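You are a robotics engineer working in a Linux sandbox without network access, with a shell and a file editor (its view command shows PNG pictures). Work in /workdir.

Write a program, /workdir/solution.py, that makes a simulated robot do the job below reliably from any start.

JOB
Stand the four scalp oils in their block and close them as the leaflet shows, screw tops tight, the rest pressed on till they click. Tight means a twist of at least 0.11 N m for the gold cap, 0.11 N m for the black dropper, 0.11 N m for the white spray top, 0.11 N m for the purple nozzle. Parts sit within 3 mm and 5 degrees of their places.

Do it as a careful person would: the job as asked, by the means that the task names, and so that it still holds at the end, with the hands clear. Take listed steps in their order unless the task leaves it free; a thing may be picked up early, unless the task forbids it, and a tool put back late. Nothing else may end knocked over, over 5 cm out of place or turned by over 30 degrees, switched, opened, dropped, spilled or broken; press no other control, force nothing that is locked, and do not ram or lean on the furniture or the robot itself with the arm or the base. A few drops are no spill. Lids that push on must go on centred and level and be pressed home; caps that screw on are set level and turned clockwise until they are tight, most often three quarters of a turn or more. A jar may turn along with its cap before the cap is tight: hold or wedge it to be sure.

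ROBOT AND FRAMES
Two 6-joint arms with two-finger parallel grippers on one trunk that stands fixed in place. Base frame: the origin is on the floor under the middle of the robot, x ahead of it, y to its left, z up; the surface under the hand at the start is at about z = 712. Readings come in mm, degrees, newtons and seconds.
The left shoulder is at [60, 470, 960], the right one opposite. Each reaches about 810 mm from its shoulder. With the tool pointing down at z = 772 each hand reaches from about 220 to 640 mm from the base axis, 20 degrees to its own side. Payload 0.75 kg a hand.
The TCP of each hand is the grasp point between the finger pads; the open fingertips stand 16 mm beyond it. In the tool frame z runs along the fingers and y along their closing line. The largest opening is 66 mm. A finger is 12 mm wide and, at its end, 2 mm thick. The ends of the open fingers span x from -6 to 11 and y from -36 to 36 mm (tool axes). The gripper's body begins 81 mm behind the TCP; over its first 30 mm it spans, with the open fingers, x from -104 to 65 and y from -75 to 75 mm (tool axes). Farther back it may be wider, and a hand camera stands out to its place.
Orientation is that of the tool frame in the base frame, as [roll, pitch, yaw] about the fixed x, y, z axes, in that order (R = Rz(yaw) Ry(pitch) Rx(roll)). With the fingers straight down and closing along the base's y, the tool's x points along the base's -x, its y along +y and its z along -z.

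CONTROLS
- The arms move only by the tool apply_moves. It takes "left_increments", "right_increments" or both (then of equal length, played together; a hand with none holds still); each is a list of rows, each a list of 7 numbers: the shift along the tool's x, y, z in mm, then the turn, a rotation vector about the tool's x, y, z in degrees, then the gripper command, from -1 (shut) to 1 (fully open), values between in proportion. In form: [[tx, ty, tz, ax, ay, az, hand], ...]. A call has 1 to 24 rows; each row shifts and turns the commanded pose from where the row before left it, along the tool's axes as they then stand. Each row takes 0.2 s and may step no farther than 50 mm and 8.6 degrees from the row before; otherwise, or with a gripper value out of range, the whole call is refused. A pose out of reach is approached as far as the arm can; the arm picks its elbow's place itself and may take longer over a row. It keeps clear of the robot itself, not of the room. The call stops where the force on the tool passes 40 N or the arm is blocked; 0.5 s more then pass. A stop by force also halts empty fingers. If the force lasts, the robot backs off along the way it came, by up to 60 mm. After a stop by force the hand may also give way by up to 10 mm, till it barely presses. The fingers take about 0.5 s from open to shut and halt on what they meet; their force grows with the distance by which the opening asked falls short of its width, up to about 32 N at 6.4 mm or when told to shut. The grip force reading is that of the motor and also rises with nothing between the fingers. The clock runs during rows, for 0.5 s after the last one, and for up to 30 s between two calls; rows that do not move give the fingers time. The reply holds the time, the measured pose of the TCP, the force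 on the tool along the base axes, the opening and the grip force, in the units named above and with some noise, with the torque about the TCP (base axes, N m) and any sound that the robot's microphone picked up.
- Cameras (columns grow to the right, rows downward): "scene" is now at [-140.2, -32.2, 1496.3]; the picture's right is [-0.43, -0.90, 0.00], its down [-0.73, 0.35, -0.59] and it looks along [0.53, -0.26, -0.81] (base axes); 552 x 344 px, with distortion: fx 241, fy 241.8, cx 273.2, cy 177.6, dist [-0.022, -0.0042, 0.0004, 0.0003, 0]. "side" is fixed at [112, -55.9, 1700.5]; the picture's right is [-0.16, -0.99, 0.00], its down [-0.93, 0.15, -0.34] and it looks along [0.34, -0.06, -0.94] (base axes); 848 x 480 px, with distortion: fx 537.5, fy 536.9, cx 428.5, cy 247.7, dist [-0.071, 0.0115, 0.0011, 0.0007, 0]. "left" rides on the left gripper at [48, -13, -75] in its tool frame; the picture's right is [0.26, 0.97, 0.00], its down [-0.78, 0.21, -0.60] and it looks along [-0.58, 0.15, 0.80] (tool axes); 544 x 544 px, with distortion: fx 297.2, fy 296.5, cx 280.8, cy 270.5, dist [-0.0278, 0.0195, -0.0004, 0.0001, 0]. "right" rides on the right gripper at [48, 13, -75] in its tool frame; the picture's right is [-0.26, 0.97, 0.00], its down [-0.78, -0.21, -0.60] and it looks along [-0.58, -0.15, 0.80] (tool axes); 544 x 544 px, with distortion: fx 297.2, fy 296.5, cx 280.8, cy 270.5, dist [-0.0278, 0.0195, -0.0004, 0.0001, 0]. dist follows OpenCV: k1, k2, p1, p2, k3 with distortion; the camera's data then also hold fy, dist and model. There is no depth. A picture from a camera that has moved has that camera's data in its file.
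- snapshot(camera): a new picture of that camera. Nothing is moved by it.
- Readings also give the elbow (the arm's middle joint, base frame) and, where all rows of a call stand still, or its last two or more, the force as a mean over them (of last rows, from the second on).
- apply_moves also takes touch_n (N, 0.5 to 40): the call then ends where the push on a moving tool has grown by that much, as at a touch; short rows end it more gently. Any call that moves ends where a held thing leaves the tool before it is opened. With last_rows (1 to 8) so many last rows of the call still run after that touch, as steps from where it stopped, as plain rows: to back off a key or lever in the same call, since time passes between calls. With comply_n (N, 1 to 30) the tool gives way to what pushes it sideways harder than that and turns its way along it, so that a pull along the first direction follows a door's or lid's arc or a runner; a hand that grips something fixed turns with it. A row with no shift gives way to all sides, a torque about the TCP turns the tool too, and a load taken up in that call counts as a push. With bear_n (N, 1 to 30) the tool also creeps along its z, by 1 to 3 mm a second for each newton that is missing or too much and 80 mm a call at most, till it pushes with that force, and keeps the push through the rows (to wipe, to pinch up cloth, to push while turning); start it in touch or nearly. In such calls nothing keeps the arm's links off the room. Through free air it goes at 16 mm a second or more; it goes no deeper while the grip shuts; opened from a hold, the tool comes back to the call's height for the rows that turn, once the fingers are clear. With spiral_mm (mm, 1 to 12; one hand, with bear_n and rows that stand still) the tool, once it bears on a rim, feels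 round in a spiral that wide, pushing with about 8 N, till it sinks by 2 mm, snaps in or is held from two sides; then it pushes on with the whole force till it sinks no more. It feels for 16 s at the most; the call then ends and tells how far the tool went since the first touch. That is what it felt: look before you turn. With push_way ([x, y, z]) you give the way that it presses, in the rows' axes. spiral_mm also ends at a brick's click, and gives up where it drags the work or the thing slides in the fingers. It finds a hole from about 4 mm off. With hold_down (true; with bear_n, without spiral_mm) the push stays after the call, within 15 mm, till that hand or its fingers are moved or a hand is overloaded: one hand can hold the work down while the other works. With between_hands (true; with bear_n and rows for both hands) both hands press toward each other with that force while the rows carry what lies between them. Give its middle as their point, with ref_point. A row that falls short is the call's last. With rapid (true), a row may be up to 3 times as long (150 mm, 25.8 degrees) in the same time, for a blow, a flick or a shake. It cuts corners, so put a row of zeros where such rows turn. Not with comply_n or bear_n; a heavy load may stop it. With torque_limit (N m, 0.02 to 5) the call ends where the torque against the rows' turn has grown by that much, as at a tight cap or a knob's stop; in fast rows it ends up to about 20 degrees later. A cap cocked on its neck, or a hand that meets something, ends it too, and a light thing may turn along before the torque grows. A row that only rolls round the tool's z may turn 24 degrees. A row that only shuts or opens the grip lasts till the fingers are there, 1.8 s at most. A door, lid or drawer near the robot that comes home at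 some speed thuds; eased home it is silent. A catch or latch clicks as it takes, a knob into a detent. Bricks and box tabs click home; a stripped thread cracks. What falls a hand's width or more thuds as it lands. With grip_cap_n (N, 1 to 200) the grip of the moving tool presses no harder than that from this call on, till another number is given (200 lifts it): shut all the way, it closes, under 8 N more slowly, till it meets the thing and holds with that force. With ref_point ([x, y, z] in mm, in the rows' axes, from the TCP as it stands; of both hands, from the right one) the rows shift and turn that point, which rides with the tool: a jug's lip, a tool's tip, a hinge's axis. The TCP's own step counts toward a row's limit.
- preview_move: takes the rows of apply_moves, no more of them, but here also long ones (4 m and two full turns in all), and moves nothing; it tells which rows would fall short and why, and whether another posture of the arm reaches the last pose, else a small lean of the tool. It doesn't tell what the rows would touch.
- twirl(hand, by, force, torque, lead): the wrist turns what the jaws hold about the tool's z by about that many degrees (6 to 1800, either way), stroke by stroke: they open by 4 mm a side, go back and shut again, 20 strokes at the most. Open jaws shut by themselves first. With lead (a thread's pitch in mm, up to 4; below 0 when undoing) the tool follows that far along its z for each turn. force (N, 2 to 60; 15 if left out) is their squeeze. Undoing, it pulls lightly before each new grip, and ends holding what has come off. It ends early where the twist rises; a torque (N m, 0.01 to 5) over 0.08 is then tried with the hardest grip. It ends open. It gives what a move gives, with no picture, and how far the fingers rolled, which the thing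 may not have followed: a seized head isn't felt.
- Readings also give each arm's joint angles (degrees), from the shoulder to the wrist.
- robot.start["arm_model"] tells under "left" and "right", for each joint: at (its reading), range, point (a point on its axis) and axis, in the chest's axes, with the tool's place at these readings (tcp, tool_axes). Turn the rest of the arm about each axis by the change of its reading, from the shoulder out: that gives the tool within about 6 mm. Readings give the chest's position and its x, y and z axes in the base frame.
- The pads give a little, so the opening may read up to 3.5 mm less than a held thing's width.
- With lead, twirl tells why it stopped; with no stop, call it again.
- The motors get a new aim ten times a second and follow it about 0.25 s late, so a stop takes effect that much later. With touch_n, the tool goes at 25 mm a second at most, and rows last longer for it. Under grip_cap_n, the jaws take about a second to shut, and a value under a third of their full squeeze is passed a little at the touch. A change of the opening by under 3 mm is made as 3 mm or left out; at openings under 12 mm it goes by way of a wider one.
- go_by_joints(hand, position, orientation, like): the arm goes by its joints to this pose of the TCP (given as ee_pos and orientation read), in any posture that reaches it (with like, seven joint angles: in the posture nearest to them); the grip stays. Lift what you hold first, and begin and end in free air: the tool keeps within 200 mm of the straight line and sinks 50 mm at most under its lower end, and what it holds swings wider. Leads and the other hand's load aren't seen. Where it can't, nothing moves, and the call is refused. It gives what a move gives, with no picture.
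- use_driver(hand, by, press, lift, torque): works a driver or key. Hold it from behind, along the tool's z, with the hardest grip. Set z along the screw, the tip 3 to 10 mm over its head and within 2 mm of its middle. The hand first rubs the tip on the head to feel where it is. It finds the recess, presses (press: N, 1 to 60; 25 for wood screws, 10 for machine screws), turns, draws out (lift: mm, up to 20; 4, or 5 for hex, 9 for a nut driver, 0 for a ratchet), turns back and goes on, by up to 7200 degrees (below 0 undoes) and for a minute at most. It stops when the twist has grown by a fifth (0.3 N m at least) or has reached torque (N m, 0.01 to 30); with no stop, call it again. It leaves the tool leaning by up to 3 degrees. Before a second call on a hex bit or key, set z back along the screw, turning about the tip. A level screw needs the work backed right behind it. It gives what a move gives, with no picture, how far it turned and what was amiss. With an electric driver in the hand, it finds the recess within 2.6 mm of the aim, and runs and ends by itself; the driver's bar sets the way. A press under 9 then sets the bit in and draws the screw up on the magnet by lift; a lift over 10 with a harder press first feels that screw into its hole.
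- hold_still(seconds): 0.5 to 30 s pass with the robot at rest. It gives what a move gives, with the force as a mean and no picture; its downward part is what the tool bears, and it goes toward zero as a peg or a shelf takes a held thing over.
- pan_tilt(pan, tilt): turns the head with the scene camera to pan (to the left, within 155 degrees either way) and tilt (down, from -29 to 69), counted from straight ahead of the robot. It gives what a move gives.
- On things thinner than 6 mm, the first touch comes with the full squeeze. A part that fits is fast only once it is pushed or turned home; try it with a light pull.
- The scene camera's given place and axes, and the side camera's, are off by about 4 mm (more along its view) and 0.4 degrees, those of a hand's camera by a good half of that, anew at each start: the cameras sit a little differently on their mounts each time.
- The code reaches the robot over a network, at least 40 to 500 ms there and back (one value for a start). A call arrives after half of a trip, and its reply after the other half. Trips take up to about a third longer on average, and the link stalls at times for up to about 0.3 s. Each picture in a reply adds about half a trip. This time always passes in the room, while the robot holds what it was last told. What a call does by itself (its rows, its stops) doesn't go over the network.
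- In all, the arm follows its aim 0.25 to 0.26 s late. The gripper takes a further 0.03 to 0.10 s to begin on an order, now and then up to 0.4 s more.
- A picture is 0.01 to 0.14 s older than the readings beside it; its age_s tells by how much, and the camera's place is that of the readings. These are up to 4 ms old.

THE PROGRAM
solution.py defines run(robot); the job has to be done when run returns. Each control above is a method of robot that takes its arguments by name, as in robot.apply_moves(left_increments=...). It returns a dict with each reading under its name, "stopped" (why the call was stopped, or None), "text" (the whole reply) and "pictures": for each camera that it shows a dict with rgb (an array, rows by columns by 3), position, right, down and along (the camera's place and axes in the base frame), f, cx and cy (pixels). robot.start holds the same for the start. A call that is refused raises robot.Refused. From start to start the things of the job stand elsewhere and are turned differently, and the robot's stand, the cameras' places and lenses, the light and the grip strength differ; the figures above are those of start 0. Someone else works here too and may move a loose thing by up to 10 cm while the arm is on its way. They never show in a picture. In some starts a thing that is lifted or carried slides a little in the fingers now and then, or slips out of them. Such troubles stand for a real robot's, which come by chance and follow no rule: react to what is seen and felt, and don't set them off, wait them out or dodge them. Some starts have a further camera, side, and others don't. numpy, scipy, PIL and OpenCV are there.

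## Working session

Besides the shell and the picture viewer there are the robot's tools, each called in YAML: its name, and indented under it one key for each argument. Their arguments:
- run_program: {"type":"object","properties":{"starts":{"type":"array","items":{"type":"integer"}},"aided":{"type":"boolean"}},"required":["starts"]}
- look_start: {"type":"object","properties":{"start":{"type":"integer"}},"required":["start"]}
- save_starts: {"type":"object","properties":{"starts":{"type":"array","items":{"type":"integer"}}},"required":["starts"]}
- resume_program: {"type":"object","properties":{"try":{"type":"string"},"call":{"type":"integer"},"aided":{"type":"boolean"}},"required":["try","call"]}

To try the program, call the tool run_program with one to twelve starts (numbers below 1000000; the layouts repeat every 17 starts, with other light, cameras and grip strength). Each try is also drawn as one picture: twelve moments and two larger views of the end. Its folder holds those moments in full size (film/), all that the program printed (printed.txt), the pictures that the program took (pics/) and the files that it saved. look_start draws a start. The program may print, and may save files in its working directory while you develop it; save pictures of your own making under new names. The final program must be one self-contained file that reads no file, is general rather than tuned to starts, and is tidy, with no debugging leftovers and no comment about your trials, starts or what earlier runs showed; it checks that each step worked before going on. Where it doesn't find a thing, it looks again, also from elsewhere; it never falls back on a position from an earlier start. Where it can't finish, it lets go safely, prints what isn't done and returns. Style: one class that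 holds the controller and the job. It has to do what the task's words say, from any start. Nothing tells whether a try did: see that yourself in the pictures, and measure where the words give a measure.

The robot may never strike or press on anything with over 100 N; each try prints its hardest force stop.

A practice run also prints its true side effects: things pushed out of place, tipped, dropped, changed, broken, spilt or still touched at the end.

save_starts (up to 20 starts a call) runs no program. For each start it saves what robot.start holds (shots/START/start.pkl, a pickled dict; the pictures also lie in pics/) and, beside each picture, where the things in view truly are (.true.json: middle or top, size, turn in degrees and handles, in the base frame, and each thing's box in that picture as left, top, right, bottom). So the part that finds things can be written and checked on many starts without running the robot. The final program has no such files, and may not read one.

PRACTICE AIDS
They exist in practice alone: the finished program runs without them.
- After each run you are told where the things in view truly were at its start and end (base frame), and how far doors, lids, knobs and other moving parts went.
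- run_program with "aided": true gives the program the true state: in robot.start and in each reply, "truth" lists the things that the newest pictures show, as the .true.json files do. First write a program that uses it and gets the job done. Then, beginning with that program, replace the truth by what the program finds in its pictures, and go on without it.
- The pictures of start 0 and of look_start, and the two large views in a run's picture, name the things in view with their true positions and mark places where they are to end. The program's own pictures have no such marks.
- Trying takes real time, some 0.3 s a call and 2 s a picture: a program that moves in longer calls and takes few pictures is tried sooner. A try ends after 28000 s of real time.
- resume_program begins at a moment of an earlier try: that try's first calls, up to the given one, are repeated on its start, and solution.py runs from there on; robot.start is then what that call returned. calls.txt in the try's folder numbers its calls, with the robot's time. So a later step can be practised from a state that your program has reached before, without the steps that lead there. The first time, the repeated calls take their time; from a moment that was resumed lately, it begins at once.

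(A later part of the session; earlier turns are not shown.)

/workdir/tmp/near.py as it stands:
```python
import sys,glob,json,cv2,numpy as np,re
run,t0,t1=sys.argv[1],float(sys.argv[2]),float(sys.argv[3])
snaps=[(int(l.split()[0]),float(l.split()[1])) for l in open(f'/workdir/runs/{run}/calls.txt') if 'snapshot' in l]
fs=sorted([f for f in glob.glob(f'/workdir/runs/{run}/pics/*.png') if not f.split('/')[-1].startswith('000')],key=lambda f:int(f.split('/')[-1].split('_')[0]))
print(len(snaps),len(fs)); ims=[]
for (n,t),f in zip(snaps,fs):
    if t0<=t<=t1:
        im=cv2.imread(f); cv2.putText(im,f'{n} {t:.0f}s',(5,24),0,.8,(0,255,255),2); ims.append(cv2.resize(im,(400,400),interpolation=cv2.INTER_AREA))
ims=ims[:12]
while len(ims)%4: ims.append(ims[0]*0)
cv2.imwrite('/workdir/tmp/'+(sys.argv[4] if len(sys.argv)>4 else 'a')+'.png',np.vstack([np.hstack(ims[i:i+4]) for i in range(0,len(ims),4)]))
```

```bash
cd /workdir; cat src/e_finding.py
```

```text
# ---------------------------------------------------------------- finding parts in pictures

# Log colours beside the table's (brightness, red over green, green over blue): how common, mean, Cholesky factor.
COLOURS = {
    'table': (30, (0.00, 0.00, 0.01), (0.22, -0.02, 0.02, -0.03, 0.03, 0.04)),
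    'white': (8, (0.07, -0.06, -0.13), (0.28, -0.01, 0.02, -0.02, 0.03, 0.04)),
    'black': (4, (-1.25, -0.06, -0.19), (0.34, -0.05, 0.06, -0.05, 0.04, 0.08)),
    'wood': (3, (-0.58, 0.15, -0.07), (0.26, -0.06, 0.06, -0.11, 0.08, 0.08)),
    'brown': (1.5, (-0.77, 0.33, 0.44), (0.30, -0.04, 0.06, -0.08, 0.14, 0.13)),
    'blue': (1, (-0.75, -0.22, -0.73), (0.30, 0.00, 0.13, 0.05, 0.12, 0.10)),
    'green': (1, (-0.79, -0.51, 0.31), (0.30, 0.02, 0.16, -0.07, -0.05, 0.08)),
    'pink': (1, (-0.37, 0.43, -0.31), (0.28, -0.06, 0.08, -0.02, -0.05, 0.07)),
    'gold': (1.5, (-0.45, 0.16, 0.69), (0.40, -0.09, 0.05, -0.21, 0.08, 0.17)),
    'cover': (1, (0.10, -0.18, -0.12), (0.25, -0.03, 0.03, -0.04, 0.02, 0.04)),
    'tip': (1, (-0.52, 0.81, -0.11), (0.32, -0.10, 0.12, -0.06, 0.02, 0.09)),
    'nozzle': (1, (-0.49, 0.17, -0.76), (0.40, -0.04, 0.06, 0.02, -0.04, 0.10)),
}


def colour_shares(picture, table):
    """For each colour, how likely each pixel is to show it."""
    logs = np.log(cv2.GaussianBlur(picture.rgb, (0, 0), 0.6) + np.float32(10)) - np.log(table + 10).astype(np.float32)
    tones = logs.reshape(-1, 3) @ np.float32([[1 / 3, 1, 0], [1 / 3, -1, 1], [1 / 3, 0, -1]])
    odds = {}
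    for name, (weight, mean, factor) in COLOURS.items():
        root = np.zeros((3, 3), np.float32)
        root[np.tril_indices(3)] = factor
        off = (tones - np.float32(mean)) @ inverse(root).T
        odds[name] = weight / np.prod(np.diag(root)) / (1 + np.einsum('ij,ij->i', off, off) / 7) ** 5
    total = sum(odds.values()) / 255
    return {name: (odd / total).astype(np.uint8).reshape(picture.clear.shape) for name, odd in odds.items()}


def likeness(picture, part):
    """How much each pixel looks like the part, from 0 to 1."""
    return sum(picture.shares[name] * np.float32(weight / 255) for name, weight in part.colours.items())


def hidden(points, eye, obstacles):
    """Which points the obstacles hide from the eye."""
    obstacles = [thing for thing in obstacles if thing.field is None]
    if not obstacles:
        return np.zeros(len(points), bool)
    into, half = np.array([o.into for o in obstacles]), np.array([o.half - 0.5 for o in obstacles])[:, None]
    start = apply(into, points + unit(eye - points) * 2)
    way = apply(into, eye[None]) - start + 1e-9
    ends = np.array([(-half - start) / way, (half - start) / way])
    return (np.maximum(ends.min(0).max(-1), 0) < np.minimum(ends.max(0).min(-1), 1)).any(0)


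def outline(picture, part, pose, obstacles):
    """Points on the part's silhouette, in its own frame, with their pixels and normals and which are in sight."""
    mask, rows = np.zeros(picture.clear.shape, np.uint8), []
    for solid in part.shown:
        if solid.dark and (inverse(pose) @ picture.camera)[2, 3] < -20:
            continue
        pixels = project(picture, apply(pose, solid.points))
        fill_hull(mask, pixels, 255)
        ring = cv2.convexHull(pixels.astype(np.float32), returnPoints=False)[:, 0]
        ring = np.r_[ring, ring[0]]
        sides = np.diff(pixels[ring], axis=0)
        run = np.cumsum(np.r_[0, norm(sides) + 1e-6])
        marks = np.interp(np.arange(0.5, run[-1], max(2.0, run[-1] / 110)), run, np.arange(len(run)))
        k, share = marks.astype(int), (marks % 1)[:, None]
        rows.append(np.c_[solid.points[ring[k]] * (1 - share) + solid.points[ring[k + 1]] * share,
                          unit(vector(sides[k, 1], -sides[k, 0])), np.full(len(k), solid.dark)])
    points, normals, dark = np.split(np.concatenate(rows), [3, 5], axis=1)
    pixels = project(picture, apply(pose, points))
    kept = (sample(mask, pixels + normals * 2.2) < 60) != dark[:, 0]
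    points, pixels, normals = points[kept], pixels[kept], (normals * (1 - 2 * dark))[kept]
    if part.marks is not None:
        marks, camera = part.marks, inverse(pose) @ picture.camera
        front = (unit(camera[:3, 3] - marks.points) * marks.faces).sum(1) > 0.12
        more = edge_normals(picture, camera, marks.points[front], marks.tangents[front], marks.outward[front])
        points, pixels, normals = np.r_[points, marks.points[front]], np.r_[pixels, more[0]], np.r_[normals, more[1]]
    clear = np.pad(np.ones(np.subtract(mask.shape, 6), np.float32), 3) if part.state == 'held' else picture.clear
    seen = (sample(clear, pixels) > 0.99) & ~hidden(apply(pose, points), picture.camera[:3, 3], obstacles)
    return Record(points=points[seen], pixels=pixels[seen], normals=normals[seen], share=seen.mean() if len(seen) else 0)


def match_outline(picture, like, edges, reach, doubt=0.0):
    """Moves the silhouette's points to where the part's colour ends in a sharp edge; weights tell how clearly.

    With doubt in the colours, a sharp edge of any colour counts for that much."""
    inside, offsets = cross_lines(like, edges.pixels, edges.normals, reach + 3)
    values, _ = cross_lines(picture.lab, edges.pixels, edges.normals, reach + 3)
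    sums = np.cumsum(inside, 1)
    step = (sums[:, 5:-7] - sums[:, :-12] - sums[:, 11:-1] + sums[:, 6:-6]) / 5
    step = np.maximum(np.maximum(step, doubt * (0.3 + step)), 0)
    slope, offsets = norm((values[:, 7:-5] - values[:, 5:-7]) * [1, 1.5, 1.5]), offsets[6:-6]
    rough, _ = strongest(step * np.sqrt(slope), offsets)
    nearby = np.abs(offsets - rough[:, None]) < 1.3
    k = np.clip((slope * nearby).argmax(1), 1, len(offsets) - 2)
    before, peak, after = (slope[np.arange(len(k)), k + d] for d in (-1, 0, 1))
    offset = offsets[k] + 0.5 * np.clip(0.5 * (before - after) / np.minimum(before - 2 * peak + after, -1e-6), -1, 1)
    edges.pixels = edges.pixels + edges.normals * offset[:, None]
    edges.weights = np.clip(np.maximum((step * nearby).max(1) * 3 - 0.3, doubt), 0, 1) * np.clip(peak / 3, 0, 1)


def fit_part(pictures, part, pose, spread, obstacles, frame=None, reaches=(9, 5, 3, 2), doubt=0.0, start=None, slack=0.4):
    """Fits the part's silhouette to the pictures. The pose may give by spread along and about the frame's axes.

    Gives the pose, how well the visible silhouette fits (about 1 at best), and how many whole ones were visible.
    Views of a held part are all from one side, so together they count for less."""
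    frame, held = shift(middle_of(part, pose)) if frame is None else frame, part.state == 'held'
    if part.period == 1 and abs(frame[:3, 2] @ pose[:3, 2]) > 0.9:
        spread = [*spread[:5], 0.2 * DEG]  # a round part's turn about its axis can't be seen
    x = np.zeros(6) if start is None else step_of(inverse(frame) @ start @ inverse(pose) @ frame)
    local, likes = inverse(frame) @ pose, [likeness(picture, part) for picture in pictures]
    for reach in reaches:
        views = [(p, like, outline(p, part, frame @ pose_of(x) @ local, obstacles)) for p, like in zip(pictures, likes)]
        views = [view for view in views if len(view[2].points) > 5]
        if not views:
            return Record(pose=pose, support=0.0, sight=0.0)
        for view in views:
            match_outline(*view, reach, doubt)
        weights = np.concatenate([edges.weights for _, _, edges in views])

        def residuals(x):
            back = inverse(frame @ pose_of(x) @ local)
            return np.concatenate([misses(picture, back @ picture.camera, edges) for picture, _, edges in views])

        trust = weights * min(15 * len(views) ** (0.5 if held else 1) / (weights.sum() + 1), 0.3)
        x = solve(residuals, x, [1, 1, 1, DEG, DEG, DEG], np.multiply(spread, (reach / 2) ** 1.5), reach / 5, 4, trust, slack)
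    support = np.mean(weights * (np.abs(residuals(x)) < 1.2)) / part.contrast
    return Record(pose=frame @ pose_of(x) @ local, support=support, sight=sum(edges.share for _, _, edges in views))


def colour_support(pictures, likes, points, obstacles=()):
    """For each point, how much it looks like the part in the pictures that show it."""
    flat, total, count = points.reshape(-1, 3), 0, 0
    for picture, like in zip(pictures, likes):
        column, row = np.clip(project(picture, flat), 0, np.subtract(like.shape[::-1], 1)).round().astype(int).T
        seen = picture.clear[row, column] * ~hidden(flat, picture.camera[:3, 3], obstacles)
        total, count = total + like[row, column] * seen, count + seen
    return ((total + 0.1) / (count + 0.5)).reshape(points.shape[:-1])


def best_views(pictures, point, obstacles, count):
    """The pictures that show the point best, from as unlike directions as can be."""
    ring = point + vector(*grid((-14, 14), (-14, 14)), 0)
    eyes = np.array([picture.camera[:3, 3] for picture in pictures]) - point
    worth = np.array([np.mean(sample(p.clear, project(p, ring)) * ~hidden(ring, p.camera[:3, 3], obstacles)) ** 2
                      for p in pictures]) / norm(eyes)
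    chosen = []
    while len(chosen) < count and worth.max() > 2e-4:
        chosen.append(worth.argmax())
        worth *= np.clip(angle_between(eyes, eyes[chosen[-1]]) / (30 * DEG), 0.3, 1)
        worth[chosen[-1]] = 0
    return [pictures[k] for k in chosen]


# How far a part may be from where it is thought to be.
SPREAD = {'standing': (12, 12, 0.5, 0.2 * DEG, 0.2 * DEG, 15 * DEG),
          'lying': (12, 12, 0.5, 0.2 * DEG, 0.2 * DEG, 15 * DEG),
          'racked': (2, 2, 0.5, 0.3 * DEG, 0.3 * DEG, 1 * DEG),
          'set': (0.6, 0.6, 0.3, 0.3 * DEG, 0.3 * DEG, 1.5 * DEG),
          'held': (0.7, 0.2, 0.7, 0.4 * DEG, 0.8 * DEG, 0.4 * DEG),
          'slid': (1.5, 0.2, 1.5, 0.4 * DEG, 5 * DEG, 0.4 * DEG)}


def fit_held(views, load, pose, spread, start):
    """Fits a held part, in the tool frame; a bottle held by its neck may have turned about its axis."""
    spread, frame = np.array(SPREAD[spread]), PADS
    if load.hold.spins:
        neck = apply(pose, UP[None] * (load.part.high - 6))[0]
        spread[5], frame = 4 * DEG, shift(neck) @ turn('y', np.arctan2(pose[0, 2], pose[2, 2]))
    return fit_part(views, load.part, pose, spread, [], frame, (7, 4, 2), 0.5, start, slack=0)


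def without(picture, things):
    """The picture with the things in front of the camera masked out."""
    mask = np.ones(picture.clear.shape, np.uint8)
    for thing in things:
        if thing.field is None:
            corners = apply(inverse(thing.into), vector(*grid(*[(-1, 1)] * 3)) * (thing.half + 1))
            if apply(inverse(picture.camera), corners)[:, 2].min() > 20 and corners[:, 2].max() > TABLE + 2:
                fill_hull(mask, project(picture, corners), 0)
    return Record(**{**vars(picture), 'clear': picture.clear * mask})


def resting_poses(part, state, x=0.0, y=0.0):
    yaws = np.arange(0, part.period if state == 'standing' else 360, 10) * DEG
    return (standing_pose if state == 'standing' else lying_pose)(part, x, y, yaws)


def swung(part, pose, angle):
    """The lying part turned on the table, about its bulkiest piece."""
    middle = apply(pose, max(part.pieces, key=lambda solid: solid.size.prod()).middle[None])[0]
    return shift(middle) @ turn('z', angle) @ shift(-middle) @ pose


def nearness(part, points):
    """A weight from 0.4 to 1 for places on the table: a lost part is likeliest near where it was last."""
    return 1.0 if part.last is None else 0.4 + 0.6 * np.exp(-ramp(norm((points - part.last)[..., :2]) - 100, 120))


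def search(pictures, part, spots, obstacles):
    """Looks for the part resting on the table, at a grid of spots; gives all fits.

    Patches of its colour that are much wider than the part count for little."""
    likes, fits = [likeness(picture, part) for picture in pictures], []
    open_views = [without(picture, obstacles) for picture in pictures]
    disc = cv2.getStructuringElement(cv2.MORPH_ELLIPSE, (2 * int(part.stride) + 3,) * 2)
    swings = np.arange(0, 180 if part.plain else 360, 60 if part.high - part.low < 35 else 180)[1:] * DEG
    for state in part.rests:
        core = apply(resting_poses(part, state), part.core).mean((0, 1)) * UP
        support = cv2.GaussianBlur(colour_support(open_views, likes, spots + core), (0, 0), 0.8)
        support = (support - 0.6 * cv2.morphologyEx(support, cv2.MORPH_OPEN, disc)) * nearness(part, spots)
        for _ in range(6):
            if support.max() < 0.18:
                break
            spot = spots.reshape(-1, 3)[support.argmax()]
            support[norm(spots - spot) < max(30, 4 * part.stride)] = 0
            views = best_views(pictures, spot + core, obstacles, 5)
            if not views:
                continue
            near = [likeness(picture, part) for picture in views]
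            for step in np.maximum(part.stride * np.array([1.3, 0.6, 0.2]), 1.5):
                moves = spot + vector(*grid(*[np.arange(-3, 4) * step] * 2), 0)
                poses = shift(moves)[:, None] @ resting_poses(part, state)
                fill = colour_support(views, near, apply(poses, part.skin)).mean(-1)
                best = np.unravel_index(fill.argmax(), fill.shape)
                spot = moves[best[0]]
            found = [fit_part(views, part, poses[best], SPREAD[state], obstacles)]
            if state == 'lying':
                found += [fit_part(views, part, swung(part, found[0].pose, angle), SPREAD[state], obstacles)
                          for angle in swings]
            fits += [Record(**vars(fit), state=state) for fit in found]
    return fits


def upright_evidence(picture, part, pose, obstacles):
    """From -1 to 1: how surely the picture shows that a plain cap's mouth is at the end that the pose says.

    The mouth is a dark hole in a lighter rim; that of a clear cap lets more of the table's tint through."""
    radius, eye = part.pieces[0].radius, picture.camera[:3, 3]
    facing = unit(eye - middle_of(part, pose)) @ pose[:3, 2]
    rings = np.r_[CIRCLE * radius * (0.6 if part.clear else 0.25), CIRCLE * (radius - 1.4)]
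    points = apply(pose, rings + UP * (part.high if facing > 0 else part.low))
    pixels, distance = project(picture, points), norm(eye - points[0])
    if sample(picture.clear, pixels).min() < 0.5 or hidden(points, eye, obstacles).any():
        return 0.0
    if part.clear:
        tint = np.log(sample(cv2.GaussianBlur(np.float32(picture.rgb), (0, 0), 1), pixels) + 10) @ [-1, 1, 0]
        hollow = 9 * np.sort(tint[12:] - tint[:12])[-3]
    else:
        nudges = vector(*grid(*[np.arange(-1.5, 1.6, 0.5)] * 2)) * picture.focus / distance
        red = sample(np.float32(picture.rgb[..., 0]), pixels + nudges[:, None]) + 10
        hollow = np.log(np.percentile(red[:, 12:], 20, axis=1) / red[:, :12].mean(1)).max()
    return np.sign(facing) * np.clip((0.25 - hollow) / 0.15, -1, 1) * np.clip(abs(facing) * 4 - 1.2, 0, 1)


def fit_pocket(pictures, block, pocket, obstacles):
    """The block's pose as the pictures show it, most exact at the given pocket."""
    frame, x = block @ shift(0, pocket, 0), np.zeros(6)
    start = inverse(frame) @ block
    for reach in (8, 4, 2):
        pose, views = frame @ pose_of(x) @ start, []
        for picture in pictures:
            edges = find_edges(picture, inverse(pose) @ picture.camera, BLOCK_EDGES, reach)
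            seen = ~hidden(apply(pose, edges.points + 2 * UP), picture.camera[:3, 3], obstacles)
            views.append((picture, Record(points=edges.points[seen], pixels=edges.pixels[seen], normals=edges.normals[seen])))
        if sum(len(edges.points) for _, edges in views) < 25:
            return block
        trust = 0.1 / (1 + ramp(np.abs(np.concatenate([e.points[:, 1] for _, e in views]) - pocket), 40) ** 2)
        x = solve(lambda x: np.concatenate([misses(p, inverse(frame @ pose_of(x) @ start) @ p.camera, e) for p, e in views]),
                  x, [1, 1, 1, DEG, DEG, DEG], [1, 1, 0.5, 0.1 * DEG, 0.1 * DEG, 0.3 * DEG], reach / 4, 3, trust)
    return frame @ pose_of(x) @ start


def surface_points(pictures):
    """Points on whatever has a pattern or an edge, by stereo from pictures taken a few centimetres apart."""
    first, levels = pictures[0], np.linspace(1 / 1000, 1 / 110, 90)
    greys = [p.lab[..., 0] - cv2.GaussianBlur(p.lab[..., 0], (0, 0), 4) + 1e3 * (1 - p.clear) * (p is not first)
             for p in pictures]
    corners = np.float32([(0, 0), (500, 0), (0, 500), (500, 500)])

    def place(pixels, near):
        return apply(first.camera, vector(*((pixels - first.centre) / first.focus).T, 1) / near)

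    def mismatch(picture, grey, near):
        warp = cv2.getPerspectiveTransform(corners, np.float32(project(picture, place(corners, near))))
        moved = cv2.warpPerspective(grey, warp, grey.shape[::-1], flags=cv2.INTER_LINEAR | cv2.WARP_INVERSE_MAP,
                                    borderValue=1e3)
        return cv2.blur(np.minimum(np.abs(moved - greys[0]), 99), (9, 9))[::4, ::4]

    costs = np.array([sum(mismatch(p, grey, near) for p, grey in zip(pictures[1:], greys[1:])) for near in levels])
    best = np.clip(costs.argmin(0), 1, len(costs) - 2)
    before, least, after, farther = (np.take_along_axis(costs, np.maximum(best + d, 0)[None], 0)[0] for d in (-1, 0, 1, -8))
    rival = np.where(np.abs(np.arange(len(costs))[:, None, None] - best) > 3, costs, np.inf).min(0)
    sure = (rival > 2 * least + 0.5) & (farther < 40) & (cv2.erode(first.clear, np.ones((9, 9)))[::4, ::4] > 0)
    best = best + np.clip(0.5 * (before - after) / (np.maximum(before, after) - least + 1e-6), -0.5, 0.5)
    return place(np.argwhere(sure)[:, ::-1] * 4, np.interp(best[sure], np.arange(len(costs)), levels)[:, None])
```

```bash
cd /workdir; cat src/d_parts.py
```

```text
# ---------------------------------------------------------------- the parts

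PAD_X, PAD_HALF, TIP = 3.5, 4.9, 16.0
PADS = shift(PAD_X, 0, 10)
TIGHT = 0.11  # N m


def piece(*rings, corner=None, longer=0.0, along=0.0, dark=False):
    """A convex solid from rings of (height, half width): round, or square with that corner radius.

    A square one may be longer along x, by that much at each end, and shifted along x.
    A dark one stands out against the top of its part."""
    angles = np.arange(48) * 7.5 * DEG + 1e-3
    circle = vector(np.cos(angles), np.sin(angles), 0)
    points = np.concatenate([(circle * half if corner is None else np.sign(circle) * (half - corner) + circle * corner)
                             + np.sign(circle) * [longer, 0, 0] + [along, 0, z] for z, half in rings])
    return Record(points=points, middle=(points.min(0) + points.max(0)) / 2, size=np.ptp(points, axis=0),
                  radius=np.ptp(points[:, 1]) / 2 if corner is None else corner, dark=dark)


def hold(width, above, pasts, square=False, headings=(0,), cost=0.0, ends=False, spins=False):
    """A way to grip a part, by its sides or its ends: the fingertips stay `above` its base and reach `past` its axis."""
    return Record(width=width, above=above, pasts=pasts, square=square, headings=headings, cost=cost, ends=ends, spins=spins)


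def by_ends(length, past):
    return hold(length, length / 2, (past,), cost=2.0, ends=True)


def seat(on, rest, home, gates, forces=(), aside=0.0):
    """Where a part belongs: its height over what takes it when set on and when home.

    Gates are the heights above its rest at which it may catch on an edge; forces are those to try for a click."""
    return Record(on=on, rest=rest, home=home, gates=gates, forces=forces, aside=aside, rise=gates[0] + 18,
                  screws=on is not None and not forces)


def make_part(name, colours, pieces, holds=(), lying=None, place=None, **traits):
    """A part with its origin on its axis; lying gives the origin's height and the axis' tilt on the table.

    Contrast is the share of its outline that usually shows; proof is how well it must fit to count as found."""
    points = np.concatenate([p.points for p in pieces])
    shown, stride = [p for p in pieces if p.size[1] > 6.5], max(np.ptp(points, axis=0).max() / 12, 3)
    skin = np.concatenate([p.middle + (p.points[3::6] - p.middle) * np.maximum(1 - stride / p.size, 0) for p in shown
                           if not p.dark])
    usual = dict(rests=('standing', 'lying'), period=1, squeeze=8.0, racks=False, plain=False, clear=False,
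                 contrast=0.85, proof=0.65, marks=None, weight=0.0, tries=10)
    return Record(name=name, colours=colours, pieces=pieces, shown=shown, holds=holds, lying=lying, seat=place,
                  points=points[::6], skin=skin, core=shown[0].middle[None], low=points[:, 2].min(),
                  high=points[:, 2].max(), stride=stride, pose=None, state=None, last=None, done=False,
                  **{**usual, **traits})


def label_edges(half, across, low, high):
    """The rims of the labels on a bottle's four faces; their outward side is the label's."""
    lines = []
    for face in np.array([(1, 0, 0), (0, 1, 0), (-1, 0, 0), (0, -1, 0)]):
        middle, side = face * half, np.cross(UP, face)
        for s, z in ((-1, high), (1, low)):
            lines += [(middle + side * (1 - across) + UP * z, middle + side * (across - 1) + UP * z, UP * s, False, 12),
                      (middle + side * s * across + UP * (low + 1), middle + side * s * across + UP * (high - 1), -side * s,
                       False, 12)]
    edges = edge_model(lines)
    edges.faces = np.trunc(edges.points * [1, 1, 0] / (half - 0.1))
    return edges


def make_bottle(colour, width, height, neck, label):
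    shoulder, half, edge = height - 14, width / 2, 3.4
    rounding = [(edge * (1 - np.cos(a)), half - 0.4 - edge * (1 - np.sin(a))) for a in np.array([0, 30, 60, 90]) * DEG]
    body = piece(*rounding, *[(shoulder - 0.2 - z, r) for z, r in rounding], corner=edge)
    top = piece((shoulder, neck / 2 - 0.15), (height - 0.5, neck / 2 - 0.15), (height, neck / 2 - 0.65))
    holds = [hold(width, shoulder - 24, (9,), square=True),
             hold(neck, shoulder + 2.5, (6,), square=True, headings=range(0, 90, 15), cost=2.5, spins=True)]
    return make_part(colour + ' bottle', {colour: 1}, [top, body], holds, (half, 90),
                     seat(None, -26, -26, (26,), aside=POCKETS[colour][0]), period=90, contrast=0.65, proof=0.45,
                     marks=label_edges(half + 0.12, half - 3.9, *label), weight=1.35e-5 * width ** 2 * shoulder)


def make_parts():
    """The parts in the leaflet's order."""
    return {
        'brown': make_bottle('brown', 27, 80, 18, (32.4, 55.3)),
        'blue': make_bottle('blue', 34, 80, 18, (32.4, 55.3)),
        'green': make_bottle('green', 38, 96, 20, (34.4, 69.4)),
        'pink': make_bottle('pink', 42, 100, 22, (34.8, 72.7)),
        'plug': make_part('roller ball plug', {'white': 1, 'cover': 1},
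                          [piece((0, 8.15), (8.6, 8.15), (10, 6.2)), piece((-8, 4.3), (-6, 6), (0, 6)),
                           piece((10.4, 4.5), (12.2, 3.8), (13.6, 2.3), (14.1, 0.8), dark=True)],
                          [hold(16, 2, (5,))], (8, 90),
                          seat('brown', 81.4, 80, (6.6,), (20, 27, 32, 37, 42)), racks=True, contrast=0.7, tries=5),
        'gold': make_part('gold cap', {'gold': 1, 'brown': 0.5}, [piece((0, 12.8), (30.2, 12.8), (31.8, 11.4))],
                          [hold(25, 9, (9, 5)), hold(25, 20, (5,), cost=2.0), by_ends(32, 3)], (12.4, 90),
                          seat('plug', -9, -13, (18, 9)), plain=True),
        'dropper': make_part('black dropper', {'black': 1},
                             [piece((0, 13.05), (14.4, 13.05), (16.1, 11.8)), piece((-54, 2), (0, 3)),
                              piece((16, 6.3), (36, 6.9), (43, 3))],
                             [hold(26, 2.5, (7, 4.5)), hold(13.4, 22, (6,), cost=2.5)], (13, 88.5),
                             seat('blue', 71, 67, (63, 9)), rests=('lying',), racks=True, contrast=0.6),
        'spray': make_part('white spray top', {'white': 1, 'cover': 1},
                           [piece((0, 14.15), (14.5, 14.15), (16.1, 12.7)), piece((-68, 1.5), (0, 1.5)),
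                            piece((16, 9), (21, 9)), piece((21, 6.8), (34.7, 6.8), (36, 5.6))],
                           [hold(27.5, 2.5, (7, 4.5)), hold(13.6, 22, (6,), cost=2.5)], (14, 88.5),
                           seat('green', 87.5, 83.5, (76.5, 8.5)), rests=('lying',), racks=True, contrast=0.7),
        'cover': make_part('clear spray cover', {'cover': 1}, [piece((0, 11.8), (23.5, 11.8), (25, 11))],
                           [hold(24, 6, (8, 5)), hold(24, 14, (5,), cost=2.0), by_ends(25, 3)], (12, 90),
                           seat('spray', 17.3, 16, (18.7,), (10, 14, 18, 23)), squeeze=4.0, contrast=0.7,
                           plain=True, clear=True),
        'nozzle': make_part('purple nozzle', {'nozzle': 1},
                            [piece((0, 15), (14.5, 15), (15.7, 14.2)), piece((15.7, 9.3), (32.3, 6.6)),
                             piece((32.3, 3.4), (45, 3.4), (48, 1.4))],
                            [hold(30, 2.5, (7, 4.5))], (19.4, 110), seat('pink', 91, 87, (9,))),
        'tip': make_part('red tip cap', {'tip': 1}, [piece((0, 6.65), (19.2, 6.65), (20.8, 5.2))],
                         [hold(13.6, 6, (4.5, 3)), by_ends(21, 1)], (6.8, 90),
                         seat('nozzle', 33.3, 32, (14.7,), (8, 12, 16, 21, 27)), plain=True),
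    }


STAND_HOLES = shift([-55, 0, 55], 0, 80)


def make_stand():
    posts = [piece((6, 22), (74, 22), corner=0.3, longer=-18, along=x) for x in (-81, 81)]
    plates = [piece((74, 22), (80, 22), corner=0.3, longer=63), piece((0, 40), (6, 40), corner=0.3, longer=45)]
    return make_part('dropper stand', {'wood': 1, 'brown': 0.5}, plates + posts, rests=('standing',), period=180,
                     contrast=0.7)


def solids(part, pose):
    return [box(pose @ shift(p.middle), p.size, p.radius) for p in part.pieces]


def standing_pose(part, x, y, yaw):
    return shift(x, y, TABLE - part.low) @ turn('z', yaw)


def lying_pose(part, x, y, yaw):
    """The part on its side with its middle over (x, y) and its top toward yaw."""
    height, tilt = part.lying
    return (shift(x, y, TABLE + height) @ turn('z', yaw) @ shift(-(part.low + part.high) / 2, 0, 0)
            @ turn('y', tilt * DEG))


def middle_of(part, pose=None):
    return ((part.pose if pose is None else pose) @ [0, 0, (max(part.low, -8) + part.high) / 2, 1])[..., :3]


def grasps_of(part):
    """The kinds of grasp; each holds the tool's poses in the part's frame that the part's symmetry makes alike."""
    grasps = []
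    for way in part.holds:
        copies = np.arange(0, 360, 90 if way.square else 15)
        leans = np.array([-90, 90] if way.ends else range(-135, 136, 5)) * DEG
        for lean, past, heading in itertools.product(leans, way.pasts, way.headings):
            height = way.above + (0 if way.ends else past * max(np.cos(lean), 0) + PAD_HALF * abs(np.sin(lean)))
            poses = (tool_pose([0, 0, height], (heading + copies) * DEG, lean, way.ends * np.pi / 2)
                     @ shift(-PAD_X, 0, past - TIP))
            eye = poses[0] @ CAMERA_MOUNT['left'][:, 3]
            head_on = ramp(35 * DEG - angle_between(eye[:3], UP), 9 * DEG if -20 < part.low < 0 else 25 * DEG)
            grasps.append(Record(poses=poses, hold=way, lean=lean, cost=way.cost + (max(way.pasts) - past) / 3 + head_on,
                                 past=past))
    return grasps


def ramp(value, scale):
    return (np.maximum(value, 0) / scale) ** 2


def strain(q):
    """What a posture costs: near its limits, stretched out or with a straight wrist the arm is less exact.

    The reserve between the working limits and the joints' stops is a last resort."""
    room = joint_room(q)
    cost = ramp(10 * DEG - room, 7 * DEG) + ramp(60 * DEG - q[..., 2], 16 * DEG) + ramp(35 * DEG - q[..., 4], 16 * DEG)
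    return np.where(room > 0, cost, np.where(room > -JOINT_RESERVE, cost + 25 - 2 * room / DEG, np.inf))


def crowding(poses, gap, obstacles):
    """What it costs to have the gripper this near to things; only the fingertips may come very near."""
    points = gripper_points(gap)
    tips = clearance(apply(poses, points[points[:, 2] > -10]), obstacles, 3.0)
    body = clearance(apply(poses, points[points[:, 2] <= -10]), obstacles, 16.0)
    return np.where((tips > 0.8) & (body > 4), ramp(3 - tips, 2.5) + ramp(16 - body, 8), np.inf)


def in_fingers(pose, grasp):
    """A part's pose in the tool frame once the closing pads have centred it and squared it up."""
    wanted = inverse(grasp)
    slip = step_of(pose @ grasp) * [1, 0, 1, 0, 1, 0]
    return pose_of(slip) @ wanted
```

```bash
cd /workdir; cat src/p_close.py; python3 tmp/near.py 050_start154 668 703 a
```

```text
    # ------------------------------------------------------------ screwing and pressing

    def plan_strokes(self, part, leans=range(-60, 61, 10)):
        """The hand, the grasp and the angles about the cap's axis for the longest easy stroke."""
        way, obstacles, best = part.holds[0], self.obstacles(part), None
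        angles = np.arange(0, -720, -7.5) * DEG
        for hand, grasp in itertools.product(HANDS, grasps_of(part)):
            if grasp.hold is not way or grasp.past < max(way.pasts) or round(grasp.lean / DEG) not in leans:
                continue
            poses = part.pose @ turn('z', angles) @ grasp.poses[0]
            q = self.solve_joints(hand, poses)
            costs = self.posture_cost(hand, poses, way.width + 10, obstacles, 30)
            costs[1:][np.abs(np.diff(q, axis=0)).max(1) > 25 * DEG] = np.inf
            for count in (5, 7, 9, 13, 17, 23):
                windows = np.lib.stride_tricks.sliding_window_view(costs, count).max(1)
                score = windows.min() + 25 / (count - 1) + 3 * abs(grasp.lean)
                if best is None or score < best.score:
                    first = windows.argmin()
                    best = Record(score=score, hand=hand, hold=way, lean=grasp.lean, grasp=grasp.poses[0],
                                  angles=angles[first:first + count])
        if not np.isfinite(best.score):
            raise Failed(f'no way was found to turn the {part.name}')
        return best

    def seated_height(self, part, pictures):
        """The part's pose on its seat and how far above home it is; fails if it isn't there."""
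        rest = self.measure_seat(part, pictures)
        fits = [fit_part(pictures, part, rest @ shift(0, 0, z), (0.7, 0.7, 4, DEG, DEG, 3 * DEG), self.obstacles(part),
                         reaches=(7, 4, 2)) for z in (0, part.seat.home - part.seat.rest, 7)]
        fit = max(fits, key=lambda fit: fit.support)
        if fit.sight > 0.3 and fit.support < 0.35:
            self.forget(part)
            raise Failed(f'the {part.name} is not on its place')
        return fit.pose, (inverse(rest) @ fit.pose)[2, 3] + part.seat.rest - part.seat.home

    def screw(self, part):
        """Turns the cap clockwise, stroke by stroke, until the twist stops two strokes in a row, and draws it up."""
        move = self.plan_strokes(part)
        hand, width = move.hand, move.hold.width
        poses = part.pose @ turn('z', move.angles) @ move.grasp
        self.travel(hand, self.solve_joints(hand, self.hover(poses[0])), gap=OPEN)
        pose, _ = self.seated_height(part, [self.look(hand)])
        poses = shift((pose - part.pose)[:3, 3]) @ poses
        goals = self.solve_joints(hand, poses)
        self.slide(hand, shift(0, 0, 20) @ poses[0], gap=width + 12, rest=0)
        self.slide(hand, poses[0], pace=7, rest=0)
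        stops, twist, friction = 0, 0.0, None
        for _ in range(int(640 * DEG / np.ptp(move.angles)) + 7):
            self.settle(hand, poses[0], tolerance=1.3, tries=2)
            if stops >= 2 and friction is None:
                friction = self.turn_slowly(hand, goals)
                self.turn_back(hand, goals, width)
            self.grip(hand, width - part.squeeze)
            if self.reply[hand + '_finger_gap'] < width - 4.5:
                self.forget(part)
                raise Failed(f'the {part.name} was not gripped')
            if stops >= 2:
                twist, stops = np.sort(self.turn_slowly(hand, goals) - friction)[-3], 1
            else:
                stopped = self.play(hand, goals[1:], push=3, torque_limit=(0.08, TIGHT + 0.01)[stops], rest=0)
                stops = stops + 1 if stopped and 'torque' in stopped else 0
            self.turn_back(hand, goals, width)
            if twist >= TIGHT:
                break
        self.withdraw(hand)
        if twist < TIGHT:
            raise Failed(f'the {part.name} did not get tight')

    def turn_slowly(self, hand, goals):
        """Turns 30 degrees in small steps and gives the twist after each; on a tight cap the pads slide."""
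        twists = []
        for goal in np.stack([(goals[:4] + goals[1:5]) / 2, goals[1:5]], 1).reshape(-1, 6):
            self.move(hand, [goal], push=3, rest=0)
            twists.append(self.reply[hand + '_torque'][2])
        return np.array(twists)

    def turn_back(self, hand, goals, width):
        """Opens the fingers and goes back to the start of the stroke."""
        self.grip(hand, width + 10)
        back = goals[norm(goals - self.joints(hand)).argmin()::-1]
        self.move(hand, np.r_[back[:-1:2], back[-1:]], rest=0)

    def press(self, hand, forces):
        """Pushes down, harder each time, until there is a click or the fingers slide."""
        arm, tool = self.arms[hand], self.tool(hand)
        q = self.solve_joints(hand, tool)
        for force in forces:
            if self.clicked or norm((tool - self.tool(hand))[:3, 3]) > 5:
                break
            arm.goal, arm.way = q, np.clip((self.solve_joints(hand, shift(0, 0, -1) @ tool) - q) / (0.03 * DEG), -1, 1)
            if self.play(hand, [q], push=force, rest=2):
                break

    def push_home(self, part):
        """Presses the part on its seat with the fingertips until it clicks."""
        gap, top = 0.57 * part.holds[0].width, part.pieces[0].points[:, 2].max()
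        lean, heading = (angles * DEG for angles in grid(range(-60, 61, 10), range(0, 360, 15)))
        corner = np.clip(lean / (20 * DEG), -1, 1) * PAD_HALF
        poses = part.pose @ tool_pose(top * UP, heading, lean) @ shift(-PAD_X - corner, 0, -TIP)
        costs = np.array([self.posture_cost(hand, poses, gap, self.obstacles(part), 30) + 3 * abs(lean) for hand in HANDS])
        h, k = np.unravel_index(costs.argmin(), costs.shape)
        hand = HANDS[h]
        if not np.isfinite(costs[h, k]):
            raise Failed(f'no way was found to press the {part.name}')
        self.travel(hand, self.solve_joints(hand, self.hover(poses[k])), gap=OPEN)
        pose, height = self.seated_height(part, [self.look(hand)])
        if height > 4.5:
            raise Failed(f'the {part.name} is not level on its place')
        tool = shift((pose - part.pose)[:3, 3]) @ poses[k]
        self.slide(hand, shift(0, 0, 15) @ tool, gap=gap, rest=3)
        self.slide(hand, shift(0, 0, 5) @ tool, pace=5, rest=0)
        self.settle(hand, shift(0, 0, 5) @ tool, (0, 0, TIP), 0.7)
        self.slide(hand, shift(0, 0, -2) @ tool, pace=4)
        self.press(hand, part.seat.forces)
        self.let_go(hand, part.holds[0].width + 12)
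        if not self.clicked:
            raise Failed(f'the {part.name} did not click')

    # ------------------------------------------------------------ the job

    def inspect(self, part):
        """Looks at the part on its seat from two sides; fails unless it is home."""
        middle = middle_of(part, self.seat_of(part)) + UP * (20 if part.seat.on is None else 0)
        _, height = self.seated_height(part, list(self.looks(middle, 170, ((-0.7, 0.4, 0.7), (-0.7, -0.4, 0.7)), part)))
        if not -4.5 < height < 2.5:
            raise Failed(f'the {part.name} is {height:.1f} mm off its height')

    def transfer(self, part, later=None):
        """Takes the part to its seat, or to a place on the table from which that goes better."""
        move = self.plan(part, self.goal_of(part), part.seat.rise, later)
        self.pick(part, move)
        if move.state == 'set':
            self.insert(move.hand)
        else:
            self.put_down(move.hand, move.place, move.state)

    def goal_of(self, part):
        """Where the part will be set on, once all under it is home."""
        base = self.parts.get(part.seat.on)
        below = self.block if base is None else self.goal_of(base) @ shift(0, 0, base.seat.home - base.seat.rest)
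        return below @ shift(0, part.seat.aside, part.seat.rest)

    def home_of(self, part):
        return self.goal_of(part) @ shift(0, 0, part.seat.home - part.seat.rest)

    def fetch_early(self, part):
        """Moves the part to an open place if the filled block would stand in the way of taking it."""
        parts = list(self.parts.values())
        earlier = parts[:[other is part for other in parts].index(True)]
        later = self.obstacles(part, *earlier) + [thing for other in earlier for thing in solids(other, self.home_of(other))]
        now = self.reach_cost(part, self.obstacles(part))
        if part.state != 'racked' and self.reach_cost(part, later) > max(now + 1, 3):
            self.transfer(part, later)

    def mount(self, part):
        """Does the leaflet's step for the part and checks it."""
        for _ in range(4):
            if part.state != 'set':
                self.transfer(part)
        if part.state != 'set':
            raise Failed(f'the {part.name} did not get to its place')
        if part.seat.screws:
            self.screw(part)
        if part.seat.forces and not self.clicked:
            self.push_home(part)
        self.inspect(part)
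        part.pose, part.done = self.home_of(part), True

    def make_safe(self):
        """Brings the working hand out from among the things, and empties it."""
        hand = self.active
        if hand is None:
            return
        arm = self.arms[hand]
        if arm.load is None:
            self.grip(hand, min(max(arm.gap, self.reply[hand + '_finger_gap'] + 8), OPEN))
        arm.goal = self.joints(hand)
        rise = 50 - (arm.load.part.low if arm.load else 0)
        path = self.line_path(hand, shift(0, 0, rise) @ self.tool(hand), 10)
        if joint_room(path).min() < -2 * DEG:
            path = self.joint_path(hand, arm.goal, self.raised(hand, arm.goal, rise), 12)
        self.play(hand, path)
        if arm.load is not None:
            part = arm.load.part
            self.free_hand(hand)
            if part.plain:
                self.forget(part)

    def prepare(self):
        """Learns the arms that are not known yet and finds whatever is missing."""
        unknown = [hand for hand in HANDS if self.arms[hand].table is None]
        for step, hand in itertools.product((self.park, self.learn_arm), unknown):
            step(hand)
        self.find_missing()

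    def persist(self, step, part):
        """Does a step; after a failure it frees the hand, finds what is missing and tries again."""
        for attempt in range(8):
            try:
                if attempt:
                    self.make_safe()
                self.prepare()
                return step(part)
            except (Failed, self.robot.Refused) as trouble:
                print(f'{self.reply["time_s"]:.0f} s: {trouble}')
        raise GivenUp('a step failed too often')

    def clear_hands(self):
        """Empties the working hand and takes it away."""
        for step in (self.make_safe, lambda: self.active and self.park(self.active)):
            try:
                step()
            except (Failed, self.robot.Refused) as trouble:
                print('While clearing the hands:', trouble)

    def work(self):
        try:
            for step, part in itertools.product((self.fetch_early, self.mount), self.parts.values()):
                self.persist(step, part)
        except GivenUp as trouble:
            print('Stopped:', trouble)
        finally:
            self.clear_hands()
        left = [part.name for part in self.parts.values() if not part.done]
        print('Not done: ' + ', '.join(left) if left else 'All four oils stand closed in their block.')


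def run(robot):
    OilSet(robot).work()
383 383
```

```bash
cd /workdir; cat src/m_robot.py
```

```text
# ---------------------------------------------------------------- the robot and its job

class Failed(Exception):
    """A step did not work."""


class GivenUp(Exception):
    """The job cannot be finished."""


class OilSet:
    """Drives the two arms and assembles the set."""

    def __init__(self, robot):
        self.robot = robot
        self.reply = robot.start
        self.arms = {hand: Record(error=np.zeros(18), aim=None, way=np.zeros(6), goal=read_joints(self.reply, hand),
                                  gap=OPEN, views=[], fingers=[], table=None, load=None)
                     for hand in HANDS}
        self.block = None
        self.parts = make_parts()
        self.stand = make_stand()
        self.clutter = np.zeros((0, 3))
        self.bare = None
        self.clicked = False
        self.surveys = 0
        self.mishaps = []
        self.fixtures = {'robot': box(shift(-130, 0, 735), (604, 1500, 200))}
        for hand in HANDS:
            self.fixtures[hand] = box(shift(SHOULDER[hand] - 60 * UP), (190, 190, 220), 95)
        self.active = None

    # ------------------------------------------------------------ moving

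    def joints(self, hand):
        return read_joints(self.reply, hand)

    def tool(self, hand):
        """Where the tool really is."""
        return tool_at(hand, self.joints(hand), self.arms[hand].error)

    def solve_joints(self, hand, poses):
        return joints_for(hand, poses, self.arms[hand].error)

    @staticmethod
    def lag(q, way, push=(0, 0, 0)):
        """How far the aim must lead the joints: for gravity, the tool's push (N) and friction."""
        load = gravity_torques(q) - jacobian(q)[:3].T @ push / 1000
        return JOINT_FRICTION * way + JOINT_GIVE * (GEAR_LOSS * np.abs(load) * way - load)

    def play(self, hand, goals, gap=None, rest=1, push=0.0, **options):
        """Takes the joints through the goals, one row each, pushing down; gives why it was stopped, if it was."""
        arm = self.arms[hand]
        arm.gap = arm.gap if gap is None else float(np.clip(gap, 0, OPEN))
        if arm.aim is None and len(goals):
            self.take_aim(hand)
        steps, push = [], UP * ((arm.load.part.weight if arm.load else 0) - push)
        for goal in goals:
            arm.way = np.clip(arm.way + (goal - arm.goal) / (0.03 * DEG), -1, 1)
            arm.goal = goal
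            aim = tool_at(hand, goal + self.lag(goal, arm.way, push))
            step = step_of(inverse(arm.aim) @ aim)
            count = int(max(norm(step[:3]) / 49, norm(step[3:]) / (8.5 * DEG))) + 1
            for pose in between(arm.aim, aim, count):
                steps.append(step_of(inverse(arm.aim) @ pose))
                arm.aim = pose
        rows = [[*map(float, step / [1, 1, 1, DEG, DEG, DEG]), arm.gap / OPEN * 2 - 1]
                for step in steps + [np.zeros(6)] * rest]
        for first in range(0, len(rows), 24):
            self.reply = self.robot.apply_moves(**{hand + '_increments': rows[first:first + 24]}, **options)
            self.clicked |= any(word in line for line in self.reply['text'].splitlines() if line.startswith('heard')
                                for word in ('snap', 'click'))
            stopped = self.reply['stopped']
            if stopped:
                arm.aim, arm.goal = None, self.joints(hand)
            if arm.load and (self.reply[hand + '_finger_gap'] < arm.load.least_gap or 'left the tool' in (stopped or '')):
                self.lose(hand)
            if stopped:
                return stopped
        return None

    def move(self, hand, goals, **options):
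        stopped = self.play(hand, goals, **options)
        if stopped:
            raise self.mishap(hand, f'the {hand} arm was {stopped}')

    def mishap(self, hand, text):
        """A failure that later plans avoid by putting the tool elsewhere."""
        self.mishaps.append(self.tool(hand))
        self.arms[hand].aim = None
        return Failed(text)

    def lose(self, hand):
        arm = self.arms[hand]
        part, part.pose, part.state, arm.load = arm.load.part, None, None, None
        part.last = np.r_[self.tool(hand)[:2, 3], TABLE]
        raise Failed(f'the {part.name} left the fingers')

    def take_aim(self, hand):
        """Sets the commanded pose anew; it is unknown at the start and after the robot has acted by itself."""
        arm = self.arms[hand]
        arm.goal, arm.way = self.joints(hand), np.zeros(6)
        arm.aim = tool_at(hand, arm.goal + self.lag(arm.goal, arm.way))
        self.reply = self.robot.go_by_joints(
            hand=hand, position=arm.aim[:3, 3].tolist(), like=list(self.reply[hand + '_joint angles']),
            orientation=Rotation.from_matrix(arm.aim[:3, :3]).as_euler('xyz', degrees=True).tolist())

    def shortfall(self, hand):
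        """The step from the tool's goal to where it is."""
        return step_of(inverse(tool_at(hand, self.arms[hand].goal)) @ tool_at(hand, self.joints(hand)))

    def trim(self, hand, share):
        """Puts a share of the tool's distance from its goal down to a wrong notion of the commanded pose."""
        arm, step = self.arms[hand], self.shortfall(hand)
        if norm(step[:3]) > 12:
            raise self.mishap(hand, f'something holds up the {hand} arm')
        arm.aim = arm.aim @ pose_of(step * share)

    def joint_path(self, hand, start, end, pace=42.0):
        """Joint goals from start (left out) to end, each within a row's step of the one before."""
        shares = np.linspace(0, 1, 41)
        poses = tool_at(hand, start + (end - start) * shares[:, None])
        turns = Rotation.from_matrix((inverse(poses[:-1]) @ poses[1:])[:, :3, :3]).magnitude()
        cost = np.cumsum(np.r_[0, np.maximum(norm(np.diff(poses[:, :3, 3], axis=0)) / pace, turns / (8 * DEG)) + 1e-6])
        marks = np.linspace(0, cost[-1], int(cost[-1]) + 2)[1:]
        return start + (end - start) * np.interp(marks, cost, shares)[:, None]

    def line_path(self, hand, end, pace=15.0):
        """Joint goals that take the tool straight to the pose."""
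        arm = self.arms[hand]
        start = tool_at(hand, arm.goal, arm.error)
        step = step_of(inverse(start) @ end)
        count = int(max(norm(step[:3]) / pace, norm(step[3:]) / (min(pace, 16) * DEG / 2))) + 1
        return self.solve_joints(hand, between(start, end, count))

    # ------------------------------------------------------------ looking

    def snapshot(self, hand):
        raw = self.robot.snapshot(camera=hand)['pictures'][hand]
        return make_picture(raw, self.reply, hand, self.arms[hand].error)

    def fit_fingers(self, picture):
        """Matches the fingertips in the picture, which tells how the camera sits on the gripper."""
        arm, model = self.arms[picture.hand], finger_edges(picture.gap)
        seat = arm.error[12:]
        for reach in (22, 12, 6, 3):
            edges = find_edges(picture, pose_of(seat) @ CAMERA_MOUNT[picture.hand], model, reach, np.ones_like(picture.clear))
            seat = solve(lambda x: misses(picture, pose_of(x) @ CAMERA_MOUNT[picture.hand], edges), seat,
                         ERROR_SPREAD[12:], ERROR_SPREAD[12:], reach / 4)
        arm.fingers.append((picture, edges))
        arm.error[12:] = seat

    def calibrate(self):
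        """Fits both arms' errors and the block's place to all matched edges."""
        def unpack(x):
            return {'left': x[:18], 'right': x[18:36]}, shift(x[36], x[37], self.block[2, 3]) @ turn('z', x[38])

        def residuals(x):
            errors, block = unpack(x)
            parts = []
            for hand, arm in self.arms.items():
                parts += [misses(p, inverse(block) @ true_camera(p, errors[hand]), e) for p, e in arm.views]
                parts += [misses(p, pose_of(errors[hand][12:]) @ CAMERA_MOUNT[hand], e) for p, e in arm.fingers]
            return np.concatenate(parts)

        x = np.r_[self.arms['left'].error, self.arms['right'].error,
                  self.block[:2, 3], np.arctan2(self.block[1, 0], self.block[0, 0])]
        spread = np.r_[ERROR_SPREAD, ERROR_SPREAD, np.inf, np.inf, np.inf]
        for softness, rounds in ((20, 2), (3, 1), (0.5, 3)):
            x = solve(residuals, x, np.minimum(spread, np.r_[[9] * 38, DEG]), spread / 4, softness, rounds)
        errors, self.block = unpack(x)
        for hand, arm in self.arms.items():
            arm.error = errors[hand].copy()

    def learn_from_block(self, picture):
        """Adds a view of the block to the calibration."""
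        if self.block is None:
            score, guess = match_block(picture, (480, 50), 320, np.arange(0, 360, 3) * DEG)
        else:
            yaw = np.arctan2(self.block[1, 0], self.block[0, 0])
            score, guess = match_block(picture, self.block[:3, 3], 90, yaw + np.arange(-16, 17, 2) * DEG)
        edges = fit_block(picture, guess) if score > 0.35 else None
        if edges is None:
            return False
        if self.block is None:
            self.block = shift(guess[:3, 3]) @ turn('z', np.arctan2(guess[1, 0], guess[0, 0]))
        self.arms[picture.hand].views.append((picture, edges))
        self.calibrate()
        return True

    def block_views(self, hand, picture, count):
        """Postures as unlike as can be that show the block from a safe height."""
        centre = self.block[:3, 3]
        poses = view_poses(hand, centre, (210, 260, 320), (-15, 0, 15, 30, 45, 60), range(-180, 180, 20), range(-80, 81, 20))
        q = self.solve_joints(hand, poses)
        good = joint_room(q) > 12 * DEG
        poses, q = poses[good], q[good]
        body = apply(poses, gripper_points(OPEN)[::3])
        pixels = project(picture, apply(self.block, BLOCK_EDGES.points[::6]), poses @ CAMERA_MOUNT[hand])
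        steep = unit((poses @ CAMERA_MOUNT[hand])[:, :3, 3] - centre)[:, 2]
        q = q[(body[..., 2].min(1) > TABLE + 165) & (body[..., 0].max(1) < centre[0] + 110) & (steep > 0.62)
              & (sample(picture.clear, pixels).mean(1) > 0.85)]
        chosen = [picture.joints]
        for _ in range(count if len(q) else 0):
            chosen.append(q[norm((q[:, None] - chosen) * [2, 1.5, 1.5, 1, 1, 0.6]).min(1).argmax()])
        route = [chosen.pop(0)]
        while chosen:
            route.append(chosen.pop(int(norm(np.array(chosen) - route[-1]).argmin())))
        return route[1:]

    def find_block(self, hand):
        for x, y in ((470, 50), (470, 200), (470, -100), (350, 50)):
            poses = view_poses(hand, np.array([x, y, TABLE + BLOCK_SIZE[2]]), (380,), (10, 20, 30), (0,))
            q = self.solve_joints(hand, poses)
            self.travel(hand, q[(joint_room(q) > 10 * DEG).argmax()], gap=OPEN)
            picture = self.snapshot(hand)
            self.fit_fingers(picture)
            if self.learn_from_block(picture):
                return picture
        raise Failed('the block was not found')

    def learn_arm(self, hand):
        """Finds the arm's errors from views of the block, and the table's colour in its camera."""
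        arm = self.arms[hand]
        for q in self.block_views(hand, self.find_block(hand), 8):
            self.travel(hand, q, rest=2)
            self.learn_from_block(self.snapshot(hand))
        if len(arm.views) < 5:
            raise Failed('the block was seen too seldom')
        spots = apply(self.block, vector(*grid(np.arange(-220, 150, 10), np.arange(-370, 371, 10)), -BLOCK_SIZE[2]))
        arm.table = np.median(np.concatenate([sample(p.rgb, project(p, spots))[sample(p.clear, project(p, spots)) > 0.99]
                                              for p, _ in arm.views]), 0)
```

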